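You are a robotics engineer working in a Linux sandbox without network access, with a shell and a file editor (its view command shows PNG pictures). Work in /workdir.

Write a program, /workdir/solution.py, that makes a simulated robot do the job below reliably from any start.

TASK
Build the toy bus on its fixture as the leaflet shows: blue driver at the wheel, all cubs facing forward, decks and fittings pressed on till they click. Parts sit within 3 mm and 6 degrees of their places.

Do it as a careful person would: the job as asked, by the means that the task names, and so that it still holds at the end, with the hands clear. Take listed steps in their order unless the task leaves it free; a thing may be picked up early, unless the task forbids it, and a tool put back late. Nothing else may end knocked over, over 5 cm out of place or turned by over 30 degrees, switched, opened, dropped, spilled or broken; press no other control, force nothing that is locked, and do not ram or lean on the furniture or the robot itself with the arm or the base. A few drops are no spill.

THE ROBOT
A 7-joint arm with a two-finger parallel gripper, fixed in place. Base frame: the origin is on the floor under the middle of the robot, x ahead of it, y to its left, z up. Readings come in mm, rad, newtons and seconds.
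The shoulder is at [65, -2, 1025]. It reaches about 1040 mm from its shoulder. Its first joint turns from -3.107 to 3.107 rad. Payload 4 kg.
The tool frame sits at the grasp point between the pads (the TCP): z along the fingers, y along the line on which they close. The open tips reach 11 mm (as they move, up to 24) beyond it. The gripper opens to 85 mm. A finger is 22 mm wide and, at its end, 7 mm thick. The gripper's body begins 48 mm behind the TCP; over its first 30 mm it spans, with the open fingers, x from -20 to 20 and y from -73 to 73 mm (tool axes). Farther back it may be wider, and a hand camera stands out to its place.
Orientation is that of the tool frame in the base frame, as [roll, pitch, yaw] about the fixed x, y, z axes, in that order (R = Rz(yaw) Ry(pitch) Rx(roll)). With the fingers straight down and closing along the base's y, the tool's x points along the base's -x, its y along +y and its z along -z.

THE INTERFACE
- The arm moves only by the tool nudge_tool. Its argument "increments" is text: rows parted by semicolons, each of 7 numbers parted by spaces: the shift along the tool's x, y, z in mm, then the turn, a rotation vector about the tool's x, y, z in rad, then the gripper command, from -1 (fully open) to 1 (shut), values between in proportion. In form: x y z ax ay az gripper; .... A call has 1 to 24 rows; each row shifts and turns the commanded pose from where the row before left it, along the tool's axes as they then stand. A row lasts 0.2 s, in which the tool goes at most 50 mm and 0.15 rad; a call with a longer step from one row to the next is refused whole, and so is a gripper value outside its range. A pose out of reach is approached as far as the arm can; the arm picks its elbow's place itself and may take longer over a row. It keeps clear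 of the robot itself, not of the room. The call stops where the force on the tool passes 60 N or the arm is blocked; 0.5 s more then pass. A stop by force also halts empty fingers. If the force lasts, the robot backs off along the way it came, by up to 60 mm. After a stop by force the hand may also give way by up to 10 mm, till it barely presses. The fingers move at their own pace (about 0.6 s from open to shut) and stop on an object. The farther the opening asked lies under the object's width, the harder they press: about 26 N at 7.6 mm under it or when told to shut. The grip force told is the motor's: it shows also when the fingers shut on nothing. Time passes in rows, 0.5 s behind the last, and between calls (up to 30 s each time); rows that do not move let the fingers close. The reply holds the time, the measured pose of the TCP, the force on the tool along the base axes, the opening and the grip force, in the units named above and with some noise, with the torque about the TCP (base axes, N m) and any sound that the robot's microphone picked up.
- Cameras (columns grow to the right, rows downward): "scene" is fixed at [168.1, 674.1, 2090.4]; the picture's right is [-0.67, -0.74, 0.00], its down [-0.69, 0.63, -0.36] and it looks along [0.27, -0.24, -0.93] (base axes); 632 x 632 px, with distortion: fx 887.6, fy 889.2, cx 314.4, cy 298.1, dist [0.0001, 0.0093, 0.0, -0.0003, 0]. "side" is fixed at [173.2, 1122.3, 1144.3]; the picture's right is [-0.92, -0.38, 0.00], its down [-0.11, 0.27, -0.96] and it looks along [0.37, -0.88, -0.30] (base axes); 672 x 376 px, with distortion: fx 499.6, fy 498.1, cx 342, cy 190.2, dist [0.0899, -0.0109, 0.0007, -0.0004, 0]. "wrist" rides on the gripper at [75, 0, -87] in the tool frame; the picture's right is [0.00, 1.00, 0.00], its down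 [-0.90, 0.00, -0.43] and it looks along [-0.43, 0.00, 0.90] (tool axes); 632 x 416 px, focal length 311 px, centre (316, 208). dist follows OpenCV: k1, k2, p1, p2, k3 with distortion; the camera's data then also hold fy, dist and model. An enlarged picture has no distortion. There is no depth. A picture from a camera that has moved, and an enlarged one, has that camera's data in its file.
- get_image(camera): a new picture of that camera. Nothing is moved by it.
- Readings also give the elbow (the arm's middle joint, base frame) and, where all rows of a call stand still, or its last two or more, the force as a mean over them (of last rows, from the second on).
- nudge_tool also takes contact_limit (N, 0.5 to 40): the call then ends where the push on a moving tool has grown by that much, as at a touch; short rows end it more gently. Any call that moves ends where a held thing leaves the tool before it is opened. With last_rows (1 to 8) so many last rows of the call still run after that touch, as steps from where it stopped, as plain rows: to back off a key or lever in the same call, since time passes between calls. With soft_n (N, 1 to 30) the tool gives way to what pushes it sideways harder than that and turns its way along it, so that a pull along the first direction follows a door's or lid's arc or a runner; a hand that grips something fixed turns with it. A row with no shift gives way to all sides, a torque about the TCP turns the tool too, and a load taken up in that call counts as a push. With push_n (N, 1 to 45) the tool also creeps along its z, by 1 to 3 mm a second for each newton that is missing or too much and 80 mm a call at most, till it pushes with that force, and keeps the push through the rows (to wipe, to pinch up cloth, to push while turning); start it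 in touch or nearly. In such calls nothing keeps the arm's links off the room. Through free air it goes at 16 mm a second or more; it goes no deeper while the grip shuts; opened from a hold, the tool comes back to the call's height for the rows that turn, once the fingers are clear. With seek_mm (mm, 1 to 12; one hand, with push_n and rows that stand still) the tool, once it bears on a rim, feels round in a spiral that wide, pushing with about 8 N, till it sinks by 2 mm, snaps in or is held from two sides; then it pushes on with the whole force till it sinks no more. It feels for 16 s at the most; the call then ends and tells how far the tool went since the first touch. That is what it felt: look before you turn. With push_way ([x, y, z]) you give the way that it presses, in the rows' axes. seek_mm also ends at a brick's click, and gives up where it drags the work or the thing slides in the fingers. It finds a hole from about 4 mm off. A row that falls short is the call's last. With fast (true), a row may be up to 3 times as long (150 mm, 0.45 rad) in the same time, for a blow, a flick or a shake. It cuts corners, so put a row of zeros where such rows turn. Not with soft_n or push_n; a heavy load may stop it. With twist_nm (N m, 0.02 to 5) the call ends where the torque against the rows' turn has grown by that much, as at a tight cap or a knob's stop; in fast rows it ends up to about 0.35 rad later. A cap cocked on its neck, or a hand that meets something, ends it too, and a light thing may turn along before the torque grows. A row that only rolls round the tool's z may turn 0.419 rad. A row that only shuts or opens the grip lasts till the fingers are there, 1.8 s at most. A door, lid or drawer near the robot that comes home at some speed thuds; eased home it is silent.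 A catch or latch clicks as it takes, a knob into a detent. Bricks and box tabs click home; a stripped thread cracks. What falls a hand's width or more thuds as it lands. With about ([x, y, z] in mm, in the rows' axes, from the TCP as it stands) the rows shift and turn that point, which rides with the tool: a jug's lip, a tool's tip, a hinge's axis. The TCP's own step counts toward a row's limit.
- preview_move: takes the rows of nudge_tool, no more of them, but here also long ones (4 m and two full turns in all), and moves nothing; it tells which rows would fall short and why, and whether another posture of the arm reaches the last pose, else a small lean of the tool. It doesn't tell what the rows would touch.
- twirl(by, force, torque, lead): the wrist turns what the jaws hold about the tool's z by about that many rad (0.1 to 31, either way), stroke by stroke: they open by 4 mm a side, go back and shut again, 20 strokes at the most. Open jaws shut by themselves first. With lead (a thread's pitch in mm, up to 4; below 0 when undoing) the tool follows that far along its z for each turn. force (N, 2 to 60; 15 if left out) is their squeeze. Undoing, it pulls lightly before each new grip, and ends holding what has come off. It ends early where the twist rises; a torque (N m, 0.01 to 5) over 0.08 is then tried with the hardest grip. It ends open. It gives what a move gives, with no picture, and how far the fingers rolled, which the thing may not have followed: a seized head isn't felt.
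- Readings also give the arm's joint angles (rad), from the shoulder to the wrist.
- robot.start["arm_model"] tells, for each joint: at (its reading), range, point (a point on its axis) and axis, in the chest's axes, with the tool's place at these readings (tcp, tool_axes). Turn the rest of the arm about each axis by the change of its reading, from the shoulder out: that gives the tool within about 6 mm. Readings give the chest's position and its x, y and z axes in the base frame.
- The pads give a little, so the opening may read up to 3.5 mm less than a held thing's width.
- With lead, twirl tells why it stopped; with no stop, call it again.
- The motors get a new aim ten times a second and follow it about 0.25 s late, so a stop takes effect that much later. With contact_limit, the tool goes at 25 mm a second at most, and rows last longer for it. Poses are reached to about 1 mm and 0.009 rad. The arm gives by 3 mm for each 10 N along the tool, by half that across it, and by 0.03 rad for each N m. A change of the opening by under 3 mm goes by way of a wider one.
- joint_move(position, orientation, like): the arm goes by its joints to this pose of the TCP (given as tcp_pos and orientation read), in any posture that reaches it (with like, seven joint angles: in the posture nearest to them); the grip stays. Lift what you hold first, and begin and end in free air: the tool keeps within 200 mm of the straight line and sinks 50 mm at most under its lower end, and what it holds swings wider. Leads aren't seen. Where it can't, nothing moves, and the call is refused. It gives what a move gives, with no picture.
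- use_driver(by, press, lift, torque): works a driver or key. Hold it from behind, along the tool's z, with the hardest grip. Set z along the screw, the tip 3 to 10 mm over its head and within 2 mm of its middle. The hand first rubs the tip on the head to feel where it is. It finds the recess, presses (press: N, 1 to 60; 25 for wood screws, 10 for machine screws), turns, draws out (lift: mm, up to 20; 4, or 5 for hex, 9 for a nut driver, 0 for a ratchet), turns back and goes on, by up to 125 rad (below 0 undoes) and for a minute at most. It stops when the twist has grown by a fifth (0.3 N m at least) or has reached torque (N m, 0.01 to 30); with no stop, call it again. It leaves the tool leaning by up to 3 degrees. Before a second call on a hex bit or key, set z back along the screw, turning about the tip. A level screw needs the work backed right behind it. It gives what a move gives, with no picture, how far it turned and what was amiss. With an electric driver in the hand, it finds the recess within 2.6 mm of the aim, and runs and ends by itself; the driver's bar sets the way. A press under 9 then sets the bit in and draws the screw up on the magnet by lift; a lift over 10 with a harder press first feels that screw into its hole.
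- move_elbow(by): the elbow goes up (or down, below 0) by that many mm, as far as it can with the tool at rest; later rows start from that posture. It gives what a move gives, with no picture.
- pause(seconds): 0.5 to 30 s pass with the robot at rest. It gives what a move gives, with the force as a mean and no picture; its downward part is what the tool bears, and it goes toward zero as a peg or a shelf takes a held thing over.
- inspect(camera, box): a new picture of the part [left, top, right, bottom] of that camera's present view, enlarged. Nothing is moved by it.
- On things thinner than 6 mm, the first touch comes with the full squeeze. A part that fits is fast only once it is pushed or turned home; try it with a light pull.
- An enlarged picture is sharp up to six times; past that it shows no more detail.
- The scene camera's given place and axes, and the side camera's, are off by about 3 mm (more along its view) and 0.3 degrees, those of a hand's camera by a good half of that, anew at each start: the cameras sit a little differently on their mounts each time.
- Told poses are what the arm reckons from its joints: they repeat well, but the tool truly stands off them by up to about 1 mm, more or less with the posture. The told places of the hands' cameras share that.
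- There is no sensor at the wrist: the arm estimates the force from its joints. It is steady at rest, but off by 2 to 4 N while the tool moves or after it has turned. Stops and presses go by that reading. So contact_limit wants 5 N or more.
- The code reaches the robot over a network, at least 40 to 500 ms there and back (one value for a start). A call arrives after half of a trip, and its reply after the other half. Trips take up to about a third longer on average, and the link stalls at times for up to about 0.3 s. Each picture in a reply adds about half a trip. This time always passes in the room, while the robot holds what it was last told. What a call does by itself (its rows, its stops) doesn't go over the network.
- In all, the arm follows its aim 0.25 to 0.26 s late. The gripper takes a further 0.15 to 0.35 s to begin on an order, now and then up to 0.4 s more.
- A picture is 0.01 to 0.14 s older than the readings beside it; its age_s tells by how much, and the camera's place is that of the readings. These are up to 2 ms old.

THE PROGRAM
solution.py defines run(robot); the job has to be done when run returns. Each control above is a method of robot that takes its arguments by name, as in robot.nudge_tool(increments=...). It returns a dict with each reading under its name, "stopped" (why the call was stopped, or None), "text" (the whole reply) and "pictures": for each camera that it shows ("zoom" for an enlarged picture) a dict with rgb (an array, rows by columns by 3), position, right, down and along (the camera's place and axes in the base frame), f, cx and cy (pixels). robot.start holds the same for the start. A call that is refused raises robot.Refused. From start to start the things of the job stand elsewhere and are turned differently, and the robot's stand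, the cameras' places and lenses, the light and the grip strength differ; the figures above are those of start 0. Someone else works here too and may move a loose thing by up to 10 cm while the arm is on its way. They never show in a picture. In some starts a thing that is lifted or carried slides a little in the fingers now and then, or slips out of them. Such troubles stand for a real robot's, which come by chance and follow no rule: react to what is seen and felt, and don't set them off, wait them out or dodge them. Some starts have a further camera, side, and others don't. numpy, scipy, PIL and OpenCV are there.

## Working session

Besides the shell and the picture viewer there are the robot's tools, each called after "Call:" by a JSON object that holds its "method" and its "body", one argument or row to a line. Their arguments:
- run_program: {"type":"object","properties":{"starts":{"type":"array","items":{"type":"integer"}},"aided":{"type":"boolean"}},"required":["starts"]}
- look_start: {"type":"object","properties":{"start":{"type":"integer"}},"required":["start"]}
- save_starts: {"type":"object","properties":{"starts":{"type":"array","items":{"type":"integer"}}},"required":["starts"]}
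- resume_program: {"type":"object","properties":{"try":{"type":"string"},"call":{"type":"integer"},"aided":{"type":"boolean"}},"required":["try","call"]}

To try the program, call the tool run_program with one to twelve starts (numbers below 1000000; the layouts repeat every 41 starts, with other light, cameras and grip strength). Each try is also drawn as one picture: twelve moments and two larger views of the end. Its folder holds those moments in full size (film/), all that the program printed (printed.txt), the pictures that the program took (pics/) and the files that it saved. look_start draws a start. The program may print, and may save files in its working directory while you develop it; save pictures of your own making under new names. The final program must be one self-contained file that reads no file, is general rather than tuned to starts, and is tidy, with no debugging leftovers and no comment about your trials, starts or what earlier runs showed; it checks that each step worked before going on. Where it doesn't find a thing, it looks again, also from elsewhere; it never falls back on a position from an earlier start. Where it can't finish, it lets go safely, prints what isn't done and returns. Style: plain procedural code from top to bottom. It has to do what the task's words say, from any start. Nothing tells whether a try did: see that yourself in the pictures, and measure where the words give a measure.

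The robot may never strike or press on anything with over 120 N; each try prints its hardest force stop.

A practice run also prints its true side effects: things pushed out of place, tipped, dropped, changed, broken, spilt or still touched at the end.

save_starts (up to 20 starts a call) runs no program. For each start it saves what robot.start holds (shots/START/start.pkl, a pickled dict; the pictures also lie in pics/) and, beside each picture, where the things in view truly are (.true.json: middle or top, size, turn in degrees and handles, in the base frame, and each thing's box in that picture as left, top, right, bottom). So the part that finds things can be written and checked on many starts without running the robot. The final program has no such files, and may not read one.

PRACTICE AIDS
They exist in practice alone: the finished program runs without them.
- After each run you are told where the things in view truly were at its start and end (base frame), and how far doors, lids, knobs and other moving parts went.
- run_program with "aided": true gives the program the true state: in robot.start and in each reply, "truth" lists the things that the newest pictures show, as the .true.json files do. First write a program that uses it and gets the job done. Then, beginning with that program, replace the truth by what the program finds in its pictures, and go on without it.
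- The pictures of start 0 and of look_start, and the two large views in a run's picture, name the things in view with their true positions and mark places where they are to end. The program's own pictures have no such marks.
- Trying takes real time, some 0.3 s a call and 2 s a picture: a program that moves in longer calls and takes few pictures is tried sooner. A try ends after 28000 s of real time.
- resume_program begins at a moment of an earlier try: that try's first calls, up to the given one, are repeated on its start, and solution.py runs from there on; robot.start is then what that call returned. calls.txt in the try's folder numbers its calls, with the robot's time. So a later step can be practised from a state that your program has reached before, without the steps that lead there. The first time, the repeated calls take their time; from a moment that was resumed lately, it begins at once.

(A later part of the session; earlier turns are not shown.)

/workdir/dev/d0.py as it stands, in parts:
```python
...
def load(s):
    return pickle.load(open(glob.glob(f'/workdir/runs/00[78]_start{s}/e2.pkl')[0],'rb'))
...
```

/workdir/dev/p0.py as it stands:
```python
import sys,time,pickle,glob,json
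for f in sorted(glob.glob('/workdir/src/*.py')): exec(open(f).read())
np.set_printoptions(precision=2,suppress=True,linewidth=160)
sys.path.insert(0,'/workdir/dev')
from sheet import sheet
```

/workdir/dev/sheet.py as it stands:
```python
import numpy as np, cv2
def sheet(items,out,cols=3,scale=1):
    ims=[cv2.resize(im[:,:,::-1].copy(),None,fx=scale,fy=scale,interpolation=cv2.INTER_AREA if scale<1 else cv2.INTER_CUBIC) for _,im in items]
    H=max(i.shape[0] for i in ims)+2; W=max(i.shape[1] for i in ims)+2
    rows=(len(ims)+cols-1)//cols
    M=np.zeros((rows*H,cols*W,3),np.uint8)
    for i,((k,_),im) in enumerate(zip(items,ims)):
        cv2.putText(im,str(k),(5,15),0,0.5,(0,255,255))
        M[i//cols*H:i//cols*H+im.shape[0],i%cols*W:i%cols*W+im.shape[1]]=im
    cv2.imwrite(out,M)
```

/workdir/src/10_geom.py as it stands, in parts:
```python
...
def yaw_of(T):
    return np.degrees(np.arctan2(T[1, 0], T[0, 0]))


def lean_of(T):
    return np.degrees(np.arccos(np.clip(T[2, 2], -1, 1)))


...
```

Call:
{"method": "run_program", "body": {
  "starts": [17]
}}

```text
start 17: the program ran to its end; ended at 1951 s after 2563 calls; force stops 0; side effects: none; picture: runs/010_start17/film.png
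truly, at the start (base frame, mm): bus chassis middle [498.0, 456.0, 750.0], turned 122.0 degrees; ballast weight middle [485.0, 38.0, 746.0], turned 14.0 degrees; wheel set middle [515.0, -64.0, 763.0], turned -90.0 degrees; wheel set middle [515.0, -126.0, 763.0], turned -90.0 degrees; windscreen middle [378.0, 94.0, 755.0], turned 145.0 degrees; blue driver cub middle [696.0, 159.0, 761.0], turned -175.0 degrees; green passenger cub middle [698.0, 56.0, 761.0], turned -72.0 degrees; green passenger cub middle [781.0, 36.0, 761.0], turned 89.0 degrees; orange passenger cub middle [699.0, -9.0, 761.0], turned 4.0 degrees; orange passenger cub middle [729.0, -60.0, 761.0], turned 134.0 degrees; orange passenger cub middle [834.0, -177.0, 761.0], turned -143.0 degrees; lower deck middle [613.0, 430.0, 759.0], turned -90.0 degrees; steering wheel middle [470.0, 182.0, 748.0], turned -17.0 degrees; deck pillar middle [450.0, -167.0, 765.0], turned 58.0 degrees; deck pillar middle [653.0, 21.0, 765.0], turned 146.0 degrees; deck pillar middle [666.0, -135.0, 765.0], turned -83.0 degrees
truly, at the end (base frame, mm): bus chassis middle [498.0, 532.0, 750.0], turned 122.0 degrees; ballast weight middle [482.0, 54.0, 746.0], turned -120.0 degrees; wheel set middle [547.0, -263.0, 760.0], turned 120.0 degrees; wheel set middle [426.0, -269.0, 760.0], turned -150.0 degrees; windscreen middle [378.0, 94.0, 755.0], turned 145.0 degrees; blue driver cub middle [696.0, 159.0, 761.0], turned -175.0 degrees; green passenger cub middle [521.0, 369.0, 779.0], turned -119.0 degrees; green passenger cub middle [491.0, 387.0, 779.0], turned -120.0 degrees; orange passenger cub middle [699.0, -9.0, 761.0], turned 4.0 degrees; orange passenger cub middle [729.0, -60.0, 761.0], turned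 134.0 degrees; orange passenger cub middle [834.0, -177.0, 761.0], turned -143.0 degrees; lower deck middle [477.0, 395.0, 759.0], turned 149.0 degrees; steering wheel middle [441.0, 416.0, 778.0], turned -15.0 degrees; deck pillar middle [450.0, -167.0, 765.0], turned 58.0 degrees; deck pillar middle [653.0, 21.0, 765.0], turned 146.0 degrees; deck pillar middle [666.0, -135.0, 765.0], turned -83.0 degrees
25.2
    18 dz -6.4 xy 1.1 -1.0 r [-0.3 -0.  -0.1] F [-3.6 -3.3 22.5] w 25.2
    19 dz -6.4 xy 1.0 -1.0 r [-0.2  0.1 -0.1] F [-4.1 -4.5 26.4] w 25.2
    20 dz -6.4 xy 1.1 -1.0 r [-0.2  0.1 -0.1] F [-4.1 -4.5 28.4] w 25.2
    back dz -6.4 xy 1.1 -0.9 r [-0.1  0.1 -0.1] F [-0.9 -0.3 10.7] w 25.2
Setback: the arm didn't get there: None
  fit[884] look_over lower deck a=0.62 d= [ 0.44 -0.58  0.41  0.   -0.   -0.22]
  fit[884] look_over cub a=0.31 d= [-0.24  0.48 -0.03 -0.    0.   -1.89]
  fit[884] look_over cub a=0.35 d= [ 0.15  0.03 -0.03  0.    0.    1.95]
  pick lower deck [421.8  341.65 741.76] yaw 89.8 tilt 0 w 52 64 room 6.0 to [475.32 394.33 741.18] {}
  fit[888] reach_for lower deck a=0.66 d= [-0.15  0.51 -0.    0.   -0.    0.12]
  held w=52.1 f=21.0
  fit[894] look_in_hand lower deck a=0.44 d= [-0.02 -0.78  0.08  0.28  1.89 -0.52]
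  pick cub [421.75 291.08 752.99] yaw 90.2 tilt 0 w 25.2 37.2 room 5.7 to [490.04 385.83 759.18] {'blue': 0.0, 'green': 1.55, 'orange': 0.0}
  fit[901] reach_for cub a=0.02 d= [ 0.44 -3.85 -0.03  0.   -0.   -2.23]
Setback: the cub has been moved
STEP 8 ('cub', 'blue', 'lower deck', (18, 0, 18)) call 979 t=1425 cpu 130 J [-66.  15. -14.  92.   4.  74.  -3.]
STEP 9 ('bonnet', None, 'lower deck', (68.5, 0, 30)) call 1111 t=1469 cpu 147 J [-66.  15. -14.  92.   4.  74.  -3.]
STEP 10 ('flower', None, 'bonnet', (1.4, 0, 15)) call 1243 t=1513 cpu 163 J [-66.  15. -14.  92.   4.  74.  -3.]
STEP 11 ('pillar', None, 'lower deck', (-76, -19, 30)) call 1375 t=1556 cpu 180 J [-66.  15. -14.  92.   4.  74.  -3.]
STEP 12 ('pillar', None, 'lower deck', (-76, 19, 30)) call 1507 t=1600 cpu 196 J [-66.  15. -14.  92.   4.  74.  -3.]
STEP 13 ('pillar', None, 'lower deck', (44, -19, 30)) call 1639 t=1642 cpu 212 J [-66.  15. -14.  92.   4.  74.  -4.]
STEP 14 ('pillar', None, 'lower deck', (44, 19, 30)) call 1771 t=1686 cpu 227 J [-66.  15. -14.  92.   3.  74.  -3.]
STEP 15 ('upper deck', None, 'lower deck', (-16, 0, 72)) call 1903 t=1729 cpu 243 J [-66.  15. -14.  92.   3.  74.  -3.]
STEP 16 ('windscreen', None, 'upper deck', (47.3, 0, 5)) call 2035 t=1772 cpu 258 J [-66.  15. -13.  92.   4.  74.  -3.]
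STEP 17 ('cub', 'orange', 'upper deck', (-39, 0, 6)) call 2167 t=1816 cpu 274 J [-65.  15. -13.  92.   4.  74.  -3.]
STEP 18 ('cub', 'orange', 'upper deck', (-6, 0, 6)) call 2299 t=1860 cpu 291 J [-65.  15. -13.  92.   4.  74.  -3.]
STEP 19 ('cub', 'orange', 'upper deck', (27, 0, 6)) call 2431 t=1904 cpu 307 J [-66.  15. -13.  91.   3.  74.  -3.]
```

```bash
cd /workdir; grep -v "^    [0-9]* dz" runs/010_start17/printed.txt | cut -c1-220 | head -90
```

```text
mount [-0.96  0.64  2.19  0.    0.19  0.02] table 741.18 fixture [600.76 139.85 741.18] -89.91
STEP 0 ('chassis', None, 'fixture', (0, 0, 15.7)) call 21 t=31 cpu 11 J [ -5.  47. -39.  75.  30.  68. 114.]
  fit[26] look_over chassis a=0.62 d= [ 0.97 -0.19  0.66 -0.   -0.   -0.06]
  fit[26] look_over lower deck a=0.85 d= [ 1.69 -4.    0.    0.   -0.   -0.2 ]
  pick chassis [498.66 456.13 741.53] yaw 122.1 tilt 0 w 52 64 room 6.0 to [600.76 139.85 756.88] {}
  fit[29] reach_for chassis a=0.08 d= [-2.94  0.94  0.    0.   -0.    1.44]
Setback: the chassis has been moved
  fit[48] look_over chassis a=0.26 d= [-1.6   2.49  0.    0.   -0.    0.05]
Setback: the chassis isn't where it was
  fit[67] look_over chassis a=0.26 d= [-1.65  2.66  0.01  0.   -0.    0.1 ]
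Setback: the chassis isn't where it was
  fit[86] look_over chassis a=0.26 d= [ 4.13  3.02 -0.03  0.    0.   -0.02]
Setback: the chassis isn't where it was
  fit[105] look_over chassis a=0.28 d= [ 2.53  5.09  0.06  0.   -0.   -0.05]
Setback: the chassis isn't where it was
  fit[124] look_over chassis a=0.36 d= [ 1.73  1.82 -0.14  0.    0.   -0.21]
  fit[124] look_over lower deck a=0.66 d= [-0.33  3.23  0.    0.   -0.    0.1 ]
STEP 1 ('ballast', None, 'chassis', (0, 0, 8)) call 124 t=184 cpu 26 J [  58.   64.   27.   36.  -25.   83. -126.]
  fit[129] look_over ballast a=0.72 d= [-0.17  0.1   0.03 -0.    0.   -0.4 ]
  pick ballast [485.53  37.24 741.01] yaw 13.5 tilt 0 w 23.8 35.8 room 6.1 to [482.56  54.05 741.18] {}
  fit[132] reach_for ballast a=0.74 d= [-0.02  0.07 -0.    0.    0.   -0.24]
  held w=24.0 f=21.0
  fit[138] look_in_hand ballast a=0.75 d= [-0.37  0.03 -0.   -0.5   2.02 -0.94]
  fit[147] look_over ballast a=0.68 d= [ 0.33 -0.18 -0.19 -0.    0.   -0.48]
  pick ballast [482.9   53.87 740.94] yaw 59.5 tilt 0 w 23.8 35.8 room 6.1 to [482.56  54.05 741.18] {}
  fit[151] reach_for ballast a=0.67 d= [-0.39 -0.2   0.   -0.    0.   -0.2 ]
  held w=24.0 f=20.8
  fit[157] look_in_hand ballast a=0.69 d= [ 0.19 -0.26  0.07  0.49  1.82 -0.17]
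  fit[166] look_over ballast a=0.69 d= [ 0.85 -0.11 -0.05 -0.   -0.   -0.24]
  pick ballast [483.41  53.94 741.12] yaw -0.2 tilt 0 w 23.8 35.8 room 6.1 to [482.56  54.05 741.18] {}
  fit[169] reach_for ballast a=0.81 d= [ 0.33 -0.14 -0.    0.    0.   -0.1 ]
  held w=24.0 f=20.6
  fit[175] look_in_hand ballast a=0.67 d= [-0.51  0.04  0.09  0.7   1.7  -0.03]
  fit[184] look_over ballast a=0.70 d= [ 0.61  1.   -0.41 -0.   -0.   -0.14]
  pick ballast [483.18  55.05 740.7 ] yaw -0.1 tilt 0 w 23.8 35.8 room 6.1 to [482.56  54.05 741.18] {}
  fit[187] reach_for ballast a=0.81 d= [ 0.17 -0.54 -0.    0.    0.   -0.19]
  held w=24.0 f=20.4
  fit[193] look_in_hand ballast a=0.72 d= [-0.58 -0.31  0.03  0.15  1.25 -0.13]
  fit[204] look_over ballast a=0.75 d= [ 0.39 -0.45  0.02 -0.   -0.   -0.05]
  pick ballast [482.95  53.6  741.19] yaw -90.1 tilt 0 w 23.8 35.8 room 6.1 to [482.56  54.05 741.18] {}
  fit[208] reach_for ballast a=0.74 d= [-0.17 -0.03 -0.    0.   -0.   -0.3 ]
  held w=24.0 f=20.9
  fit[214] look_in_hand ballast a=0.72 d= [ 0.08 -0.02  0.03  0.38  1.72  0.13]
    [218] stopped in row 10: the force on the tool changed by as much as was asked; the commanded pose now lies on the row's line, as far along as the tool got
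  fit[225] look_over ballast a=0.65 d= [-0.01  0.62 -0.16 -0.   -0.    0.47]
  pick ballast [482.56  54.67 740.99] yaw -59.5 tilt 0 w 23.8 35.8 room 6.1 to [482.56  54.05 741.18] {}
  fit[228] reach_for ballast a=0.70 d= [ 0.04 -0.21  0.   -0.   -0.   -0.32]
  held w=24.0 f=20.5
  fit[234] look_in_hand ballast a=0.63 d= [0.85 0.02 0.08 1.4  0.5  0.39]
    [238] stopped in row 10: the force on the tool changed by as much as was asked; the commanded pose now lies on the row's line, as far along as the tool got
STEP 2 ('wheel set', None, 'chassis', (-52, 0, -5)) call 240 t=370 cpu 38 J [ -1.  37. -14. 110.  17.  35.  36.]
  fit[245] look_over wheel set a=0.75 d= [-0.88  0.34  0.31 -0.   -0.   -0.34]
  fit[245] look_over wheel set a=0.72 d= [-0.99  0.26  0.   -0.   -0.   -0.11]
  pick wheel set [515.79 -64.09 744.43] yaw 89.9 tilt 0 w 75.8 85.0 room 4.6 to [ 525.25 -251.57  741.18] {}
  fit[248] reach_for wheel set a=0.74 d= [-0.1   0.17  0.    0.   -0.    0.18]
  held w=76.1 f=20.9
  fit[254] look_in_hand wheel set a=0.75 d= [ 0.02 -0.04  0.26  0.13 -1.94  0.06]
  fit[265] look_over wheel set a=0.78 d= [-0.34  0.15  0.23  0.    0.    0.03]
  fit[265] look_over pillar a=0.67 d= [-1.33  0.83  0.   -0.   -0.    0.04]
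  pick wheel set [ 515.54 -126.2   744.35] yaw 90.0 tilt 0 w 75.8 85.0 room 4.6 to [ 425.76 -269.6   741.18] {}
  fit[268] reach_for wheel set a=0.75 d= [-0.03  0.03  0.   -0.   -0.    0.04]
  held w=76.1 f=20.8
  fit[274] look_in_hand wheel set a=0.63 d= [ 0.06 -0.45  0.36 -0.01 -1.   -0.11]
    [278] stopped in row 10: the force on the tool changed by as much as was asked; the commanded pose now lies on the row's line, as far along as the tool got
  fit[285] look_over wheel set a=0.77 d= [-0.85 -2.47  0.41 -0.   -0.   -0.01]
  fit[285] look_over wheel set a=0.66 d= [ 0.43 -0.79 -0.    0.    0.    0.47]
  pick wheel set [ 524.4  -254.04  741.64] yaw 60.0 tilt 0 w 75.8 85.0 room 4.6 to [ 525.25 -251.57  741.18] {}
  fit[288] reach_for wheel set a=0.74 d= [-0.09  0.1   0.   -0.   -0.    0.03]
  held w=76.1 f=20.5
  fit[295] look_in_hand wheel set a=0.56 d= [ 1.04 -0.25  0.36 -0.24 -0.45 -0.4 ]
    [297] stopped in row 10: the force on the tool changed by as much as was asked; the commanded pose now lies on the row's line, as far along as the tool got
  fit[304] look_over wheel set a=0.74 d= [-2.06 -4.43  0.45  0.   -0.    0.08]
  fit[304] look_over wheel set a=0.83 d= [ 0.13  0.25 -0.   -0.   -0.   -0.18]
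  pick wheel set [ 523.19 -256.    741.7 ] yaw -119.9 tilt 0 w 75.8 85.0 room 4.6 to [ 547.32 -263.31  741.18] {}
  fit[307] reach_for wheel set a=0.73 d= [ 0.27  0.26  0.    0.   -0.   -0.03]
  held w=76.1 f=20.7
  fit[313] look_in_hand wheel set a=0.72 d= [ 0.64 -0.22  0.29  0.11 -3.63  0.11]
  fit[324] look_over wheel set a=0.71 d= [ 0.6   4.64  0.37 -0.   -0.   -0.13]
  pick wheel set [ 547.92 -258.66  741.61] yaw -90.1 tilt 0 w 75.8 85.0 room 4.6 to [ 547.32 -263.31  741.18] {}
  fit[328] reach_for wheel set a=0.73 d= [-0.05  0.11  0.    0.    0.    0.07]
  held w=76.1 f=21.0
  fit[334] look_in_hand wheel set a=0.64 d= [ 0.34 -0.65  0.33  0.08 -1.54 -0.02]
  fit[345] look_over wheel set a=0.73 d= [-1.07 -0.88  0.61 -0.   -0.    0.19]
  pick wheel set [ 546.25 -264.19  741.9 ] yaw 30.2 tilt 0 w 75.8 85.0 room 4.6 to [ 547.32 -263.31  741.18] {}
  fit[349] reach_for wheel set a=0.74 d= [-0.08 -0.02  0.   -0.    0.   -0.03]
  held w=76.1 f=21.0
  fit[355] look_in_hand wheel set a=0.56 d= [ 0.02 -0.37  0.34  0.04  0.38 -0.  ]
STEP 3 ('wheel set', None, 'chassis', (52, 0, -5)) call 359 t=556 cpu 48 J [-25.  49.   6.  82.  -6.  50.   3.]
  fit[364] look_over wheel set a=0.78 d= [-0.17 -0.02  0.72  0.   -0.   -0.11]
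  pick wheel set [ 547.15 -263.33  741.99] yaw -30.1 tilt 0 w 75.8 85.0 room 4.6 to [ 547.32 -263.31  741.18] {}
```

```bash
cd /workdir; awk '/^STEP 5/,/^STEP 8/' runs/010_start17/printed.txt | cut -c1-170 | head -150; python3 - <<'EOF'
exec(open('/workdir/dev/p0.py').read())
d=pickle.load(open('runs/010_start17/dbg.pkl','rb'))
for e in d['log'][:9]:
    if e['kind']=='chassis': print(e['who'],e['T0'][:3,3],lean_of(e['T0']),yaw_of(e['T0']))
EOF
```

```text
STEP 5 ('steering wheel', None, 'lower deck', (41, 0, 30)) call 588 t=929 cpu 69 J [32. 54. -6. 68.  5. 59. -9.]
  fit[593] look_over steering wheel a=0.73 d= [ 0.06  0.46 -0.04 -0.   -0.    1.42]
  pick steering wheel [470.8  182.4  741.13] yaw 148.1 tilt 0 w 19 31 room 6.0 to [511.6  327.07 771.18] {}
  fit[596] reach_for steering wheel a=0.90 d= [-0.22 -0.21  0.    0.   -0.   -0.07]
  held w=18.5 f=21.1
  fit[602] look_in_hand steering wheel a=0.83 d= [-0.36  0.19  0.   -0.01 -0.84  0.89]
  first short 0.0 J [ 19.  51. -31.  80.  28.  56.  64.]
    0 dz 3.9 xy -0.2 -0.6 r [-0.1  0.4 -0.1] F [-0.7 -1.5 -2.5] w 18.5
    1 dz 3.1 xy -0.3 -0.5 r [-0.1  0.4 -0.1] F [-1.2 -1.2 -1.8] w 18.5
    2 dz 1.6 xy 0.1 -0.4 r [-0.1  0.2 -0.1] F [-0.5 -1.  -0.8] w 18.5
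    3 dz 0.9 xy -0.1 -0.5 r [-0.1  0.4 -0.1] F [-0.1 -1.4 -0.3] w 18.5
    [610] heard: snap
    4 dz -0.2 xy -0.2 -0.7 r [ 0.   0.2 -0.1] F [-1.1 -1.6  2.5] w 18.5
    5 dz -0.2 xy -0.2 -0.7 r [ 0.   0.2 -0.1] F [-1.8 -2.4  3.9] w 18.5
    6 dz -0.2 xy -0.2 -0.7 r [ 0.   0.2 -0.1] F [-2.  -2.8  5.4] w 18.5
    7 dz -0.2 xy -0.3 -0.7 r [ 0.   0.4 -0.1] F [-2.3 -3.4  7.2] w 18.5
    8 dz -0.2 xy -0.4 -0.6 r [ 0.   0.4 -0.1] F [-2.8 -3.6  8.8] w 18.5
    9 dz -0.2 xy -0.4 -0.6 r [ 0.   0.4 -0.1] F [-3.4 -3.8 10.6] w 18.5
    10 dz -0.4 xy -0.5 -0.8 r [-0.1  0.1 -0.1] F [-5.2 -4.4 14.1] w 18.5
    11 dz -0.5 xy -0.5 -0.9 r [-0.1 -0.  -0.1] F [-5.1 -4.5 15.7] w 18.5
    12 dz -1.1 xy -0.6 -0.9 r [-0.1  0.1 -0.1] F [-4.8 -4.5 15.8] w 18.5
    13 dz -1.6 xy -0.6 -0.9 r [-0.1  0.1 -0.1] F [-4.7 -5.  17. ] w 18.5
    14 dz -1.7 xy -0.4 -1.0 r [-0.1  0.1 -0.1] F [-5.4 -5.5 18.6] w 18.5
    15 dz -3.1 xy -0.4 -1.1 r [-0.1  0.1 -0.1] F [-5.6 -6.2 19. ] w 18.5
    16 dz -4.2 xy -0.3 -0.8 r [-0.1  0.1 -0.1] F [-5.5 -4.6 18.6] w 18.0
    17 dz -5.2 xy -0.7 -1.1 r [-0.1  0.1 -0.1] F [-5.5 -5.1 20.2] w 18.0
    18 dz -5.9 xy -0.6 -1.1 r [-0.1  0.1 -0.1] F [-5.6 -4.4 19.9] w 18.0
    19 dz -7.9 xy -0.3 -0.6 r [-0.1  0.1 -0.1] F [-5.4 -3.6 18.3] w 18.0
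    20 dz -8.9 xy -0.5 -1.2 r [-0.1  0.1 -0.1] F [-5.4 -5.6 17.7] w 18.0
    21 dz -9.7 xy -0.7 -0.9 r [-0.1  0.1 -0.1] F [-5.  -4.5 18.9] w 18.0
    back dz -9.8 xy -0.7 -0.9 r [-0.2  0.1 -0.1] F [-2.3 -2.4 10.7] w 18.0
Setback: the arm didn't get there: None
  fit[636] look_over lower deck a=0.68 d= [ 0.59  0.33 -0.22 -0.   -0.   -0.32]
  fit[636] look_over upper deck a=0.88 d= [-0.26 -0.22  0.   -0.   -0.    0.01]
  fit[636] look_over steering wheel a=0.51 d= [-1.64  3.3  -0.01 -0.   -0.    0.02]
  fit[636] look_over chassis a=0.41 d= [-5.09 -3.74  0.   -0.   -0.   -0.02]
  pick lower deck [547.7  347.9  740.92] yaw -150.3 tilt 0 w 52 64 room 6.0 to [421.37 342.23 741.18] {}
  fit[639] reach_for lower deck a=0.68 d= [ 0.21 -0.06  0.   -0.   -0.    0.12]
  held w=52.1 f=20.3
  fit[645] look_in_hand lower deck a=0.68 d= [-0.67 -0.7  -0.01  0.14 -0.6   0.19]
  pick steering wheel [510.06 331.52 761.33] yaw -150.1 tilt 0 w 19 31 room 6.0 to [421.37 383.23 771.18] {}
  fit[653] reach_for steering wheel a=0.01 d= [-2.34  1.82 -0.01  0.    0.    3.99]
Setback: the steering wheel has been moved
  fit[670] look_over steering wheel a=0.34 d= [ 4.28  2.99 -0.02 -0.    0.   -5.05]
Setback: the steering wheel isn't where it was
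  fit[687] look_over steering wheel a=0.35 d= [ 4.14  3.19 -0.   -0.    0.   -4.72]
  fit[687] look_over wheel set a=0.62 d= [-0.29  0.48  0.   -0.   -0.   -0.16]
Setback: there is no grip on the steering wheel
Setback: there is no grip on the steering wheel
Setback: there is no grip on the steering wheel
STEP 6 ('cub', 'green', 'lower deck', (-52, 0, 18)) call 690 t=1070 cpu 85 J [-69.  37. -52.  95.  32.  64. 107.]
  fit[695] look_over cub a=0.63 d= [-0.74 -0.4   0.19 -0.   -0.    1.42]
  fit[695] look_over cub a=0.65 d= [-0.83 -0.4   0.   -0.   -0.    0.27]
  fit[695] look_over pillar a=0.59 d= [-0.79 -0.3   0.    0.   -0.    0.32]
  pick cub [699.41  55.85 741.12] yaw -161.3 tilt 0 w 25.2 37.2 room 5.7 to [421.37 290.23 759.18] {'blue': 0.0, 'green': 1.55, 'orange': 0.0}
  fit[698] reach_for cub a=0.72 d= [-0.34 -0.09  0.    0.   -0.   -0.5 ]
  held w=25.2 f=21.6
  fit[704] look_in_hand cub a=0.67 d= [ 0.3   0.08  0.06  0.31 -0.22  1.53]
  first short 0.0 J [  38.   39.   -1.  101.    1.   41. -128.]
    0 dz 2.9 xy -0.4 0.7 r [ 0.1 -0.1  0.2] F [ 0.7 -0.2  0. ] w 25.2
    1 dz 1.8 xy -0.6 0.9 r [ 0.1 -0.1  0.2] F [ 1.2  0.3 -0.3] w 25.2
    2 dz 0.5 xy -0.5 0.9 r [ 0.2 -0.1  0.2] F [0.4 0.  0.5] w 25.2
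    3 dz 0.0 xy -0.4 0.8 r [ 0.1 -0.1  0.2] F [-0.3  0.3  0.8] w 25.2
    4 dz 0.0 xy -0.5 0.7 r [ 0.1 -0.1  0.2] F [-1.6 -0.3  4.4] w 25.2
    5 dz 0.0 xy -0.4 0.7 r [ 0.1 -0.1  0.2] F [-1.9 -0.7  6.6] w 25.2
    6 dz 0.0 xy -0.2 0.6 r [ 0.1 -0.1  0.2] F [-2.3 -1.4  8.5] w 25.2
    7 dz -0.1 xy -0.0 0.4 r [ 0.1 -0.1  0.2] F [-2.2 -1.7 10.7] w 25.2
    8 dz -0.5 xy 0.1 -0.0 r [-0.  -0.2  0.2] F [-2.8 -1.6 12.5] w 25.2
    9 dz -0.6 xy 0.4 -0.3 r [-0.1 -0.3  0.2] F [-1.9 -2.2 13.5] w 25.2
    10 dz -0.7 xy 0.5 -0.4 r [-0.1 -0.4  0.2] F [-2.9 -2.3 16.9] w 25.2
    11 dz -1.7 xy 0.9 -0.2 r [-0.2 -0.4  0.2] F [-1.8 -0.3 16.4] w 25.2
    12 dz -3.5 xy 0.8 -0.4 r [-0.2 -0.4  0.2] F [-2.5 -1.7 17.3] w 25.2
    13 dz -4.0 xy 0.8 -0.2 r [-0.2 -0.4  0.2] F [-1.9 -1.4 17.1] w 25.2
    14 dz -5.7 xy 1.1 -0.8 r [-0.2 -0.4  0.2] F [-2.4 -1.9 17.7] w 25.2
    15 dz -6.1 xy 1.0 -0.7 r [-0.3 -0.4  0.2] F [-1.7 -0.3 17.7] w 25.2
    16 dz -6.2 xy 0.9 -0.3 r [-0.3 -0.5  0.2] F [-4.  -1.3 20.4] w 25.2
    17 dz -6.2 xy 0.9 -0.4 r [-0.4 -0.5  0.2] F [-4.6 -2.1 22. ] w 25.2
    18 dz -6.2 xy 0.9 -0.4 r [-0.4 -0.5  0.2] F [-5.2 -2.3 24.2] w 25.2
    19 dz -6.2 xy 0.9 -0.4 r [-0.4 -0.5  0.2] F [-6.  -2.7 28. ] w 25.2
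    20 dz -6.2 xy 0.9 -0.4 r [-0.4 -0.5  0.2] F [-6.3 -3.2 30.2] w 25.2
    back dz -6.2 xy 0.9 -0.4 r [-0.4 -0.4  0.2] F [-0.8  0.8 11.7] w 25.2
Setback: the arm didn't get there: None
  fit[739] look_over cub a=0.67 d= [-0.91 -0.87  0.4  -0.   -0.    0.2 ]
  pick cub [780.38  36.09 741.38] yaw -1.2 tilt 12 w 25.2 37.2 room 5.7 to [635.3  -45.21 741.18] {'blue': 0.0, 'green': 1.51, 'orange': 0.0}
  fit[742] reach_for cub a=0.73 d= [-0.23 -0.07  0.   -0.   -0.   -0.3 ]
  held w=25.2 f=20.8
  fit[748] look_in_hand cub a=0.66 d= [-0.01 -0.33  0.06 -0.71 -0.13  0.31]
  fit[757] look_over cub a=0.67 d= [ 0.89 -0.36 -0.12 -0.   -0.    0.01]
  fit[757] look_over cub a=0.75 d= [ 0.12  0.18 -0.   -0.   -0.   -0.12]
  fit[757] look_over pillar a=0.66 d= [ 0.14  0.24 -0.    0.    0.    0.09]
  pick cub [636.19 -45.57 741.02] yaw -60.0 tilt 0 w 25.2 37.2 room 5.7 to [635.3  -45.21 741.18] {'blue': 0.0, 'green': 1.55, 'orange': 0.0}
  fit[761] reach_for cub a=0.71 d= [ 0.04  0.31  0.   -0.   -0.    0.07]
  held w=25.2 f=20.9
  fit[767] look_in_hand cub a=0.70 d= [ 0.11  0.46  0.04 -0.32 -0.36 -0.12]
  fit[778] look_over cub a=0.64 d= [ 0.55 -0.65  0.29 -0.   -0.    0.15]
  fit[778] look_over cub a=0.66 d= [-0.01 -0.05  0.    0.   -0.    0.18]
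  fit[778] look_over pillar a=0.58 d= [-0.01 -0.25  0.    0.   -0.    0.01]
  pick cub [635.85 -45.86 741.54] yaw -59.8 tilt 0 w 25.2 37.2 room 5.7 to [635.3  -45.21 741.18] {'blue': 0.0, 'green': 1.53, 'orange': 0.0}
  fit[782] reach_for cub a=0.73 d= [ 0.11  0.17  0.   -0.   -0.    0.1 ]
  held w=25.2 f=20.7
  fit[788] look_in_hand cub a=0.67 d= [ 0.23  0.09  0.06 -0.15 -0.56  0.47]
  fit[797] look_over cub a=0.66 d= [ 0.38  0.34  0.25 -0.   -0.    0.51]
  fit[797] look_over cub a=0.71 d= [-0.07 -0.05  0.    0.   -0.    0.08]
  fit[797] look_over pillar a=0.57 d= [-0.09  0.02  0.    0.    0.    0.03]
  pick cub [635.67 -44.87 741.5 ] yaw -59.5 tilt 0 w 25.2 37.2 room 5.7 to [635.3  -45.21 741.18] {'blue': 0.0, 'green': 1.54, 'orange': 0.0}
  fit[801] reach_for cub a=0.75 d= [ 0.15  0.2   0.   -0.   -0.    0.24]
  held w=25.2 f=20.8
  fit[807] look_in_hand cub a=0.67 d= [ 0.19  0.24  0.05 -0.83 -0.52  0.45]
  fit[817] look_over cub a=0.66 d= [ 1.01 -0.46  0.16 -0.   -0.    0.52]
  fit[817] look_over cub a=0.72 d= [ 0.06  0.13  0.    0.   -0.    0.1 ]
  fit[817] look_over pillar a=0.58 d= [ 0.08  0.1   0.    0.   -0.   -0.05]
  pick cub [636.3  -45.67 741.38] yaw -59.5 tilt 0 w 25.2 37.2 room 5.7 to [635.3  -45.21 741.18] {'blue': 0.0, 'green': 1.55, 'orange': 0.0}
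  fit[821] reach_for cub a=0.72 d= [ 0.08 -0.1   0.   -0.   -0.    0.12]
  held w=25.2 f=20.8
  fit[827] look_in_hand cub a=0.70 d= [ 0.02  0.26  0.02  0.76 -0.5  -0.54]
STEP 7 ('cub', 'green', 'lower deck', (-17, 0, 18)) call 833 t=1298 cpu 113 J [ -8.  50.  -7.  75.   8.  55. -62.]
  fit[838] look_over cub a=0.57 d= [ 0.68  0.45  0.03 -0.   -0.   -0.66]
  fit[838] look_over cub a=0.65 d= [ 0.14 -0.07  0.    0.   -0.    0.16]
  fit[838] look_over pillar a=0.47 d= [ 0.23 -0.08  0.    0.   -0.   -0.1 ]
  pick cub [635.99 -44.75 741.22] yaw -60.7 tilt 0 w 25.2 37.2 room 5.7 to [421.37 325.23 759.18] {'blue': 0.0, 'green': 1.54, 'orange': 0.0}
  fit[842] reach_for cub a=0.69 d= [-0.04  0.13  0.   -0.   -0.   -0.  ]
  held w=25.2 f=20.9
  fit[849] look_in_hand cub a=0.62 d= [0.03 0.62 0.03 0.7  0.01 1.04]
  first short 0.0 J [ 17.  49. -43.  96.  41.  51.  14.]
    0 dz 2.9 xy -0.3 0.4 r [-0.   0.2 -0.2] F [ 0.1 -0.4  0.9] w 25.2
    1 dz 1.8 xy -0.1 0.3 r [-0.   0.2 -0.2] F [ 0.5 -0.5  0.7] w 25.2
    2 dz 0.5 xy -0.3 0.1 r [-0.   0.2 -0.2] F [-0.6 -1.1  0.8] w 25.2
    3 dz 0.0 xy -0.3 -0.2 r [-0.   0.2 -0.2] F [ 0.7 -2.6  2.3] w 25.2
    4 dz -0.1 xy -0.3 -0.2 r [-0.1  0.2 -0.2] F [ 0.  -3.4  4.5] w 25.2
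    5 dz -0.1 xy -0.2 -0.3 r [-0.1  0.2 -0.2] F [-0.6 -3.7  6.9] w 25.2
    6 dz -0.1 xy -0.1 -0.4 r [-0.1  0.2 -0.2] F [-0.9 -3.6  8.7] w 25.2
    7 dz -0.2 xy 0.2 -0.5 r [-0.1  0.2 -0.2] F [-0.2 -3.7 10.4] w 25.2
    8 dz -0.2 xy 0.3 -0.6 r [-0.2 -0.  -0.2] F [-0.9 -2.8 14.6] w 25.2
    9 dz -0.3 xy 0.4 -0.5 r [-0.3 -0.  -0.2] F [-1.7 -2.7 15.5] w 25.2
    10 dz -0.8 xy 0.5 -0.8 r [-0.4 -0.  -0.2] F [-1.8 -1.9 17. ] w 25.2
    11 dz -1.6 xy 0.8 -0.9 r [-0.4 -0.  -0.2] F [-1.3 -1.5 16.5] w 25.2
    12 dz -3.2 xy 1.0 -1.0 r [-0.4 -0.  -0.2] F [-1.8 -2.2 16.1] w 25.2
    13 dz -4.3 xy 1.0 -1.3 r [-0.4 -0.  -0.2] F [-2.4 -1.4 16.3] w 25.2
    14 dz -4.6 xy 1.1 -1.3 r [-0.4 -0.  -0.1] F [-2.5 -2.  16.5] w 25.2
    15 dz -6.3 xy 1.1 -1.0 r [-0.4 -0.  -0.1] F [-2.7 -2.3 16. ] w 25.2
    16 dz -6.3 xy 1.1 -1.0 r [-0.4 -0.  -0.1] F [-2.7 -2.5 18.4] w 25.2
    17 dz -6.3 xy 1.1 -0.9 r [-0.3 -0.  -0.1] F [-3.2 -3.  20.1] w 25.2
    18 dz -6.4 xy 1.1 -1.0 r [-0.3 -0.  -0.1] F [-3.6 -3.3 22.5] w 25.2
    19 dz -6.4 xy 1.0 -1.0 r [-0.2  0.1 -0.1] F [-4.1 -4.5 26.4] w 25.2
    20 dz -6.4 xy 1.1 -1.0 r [-0.2  0.1 -0.1] F [-4.1 -4.5 28.4] w 25.2
    back dz -6.4 xy 1.1 -0.9 r [-0.1  0.1 -0.1] F [-0.9 -0.3 10.7] w 25.2
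Setback: the arm didn't get there: None
  fit[884] look_over lower deck a=0.62 d= [ 0.44 -0.58  0.41  0.   -0.   -0.22]
  fit[884] look_over cub a=0.31 d= [-0.24  0.48 -0.03 -0.    0.   -1.89]
  fit[884] look_over cub a=0.35 d= [ 0.15  0.03 -0.03  0.    0.    1.95]
look_over [497.69 456.33 740.78] 8.537736462515939e-07 122.18491490249546
reach_for [498.66 456.13 741.53] 2.091309789151873e-06 122.12723895430679
look_over [496.56 530.68 761.98] 179.99999914622634 121.82735722019572
look_over [496.56 530.69 761.98] 179.99999879258172 121.82727939572449
look_over [496.55 530.69 761.98] 179.99999879258172 121.82533212965612
look_over [496.55 530.69 761.98] 179.99999852122068 121.83187971791138
look_over [496.55 530.7  761.98] 179.99999879258172 121.83000777353207
```

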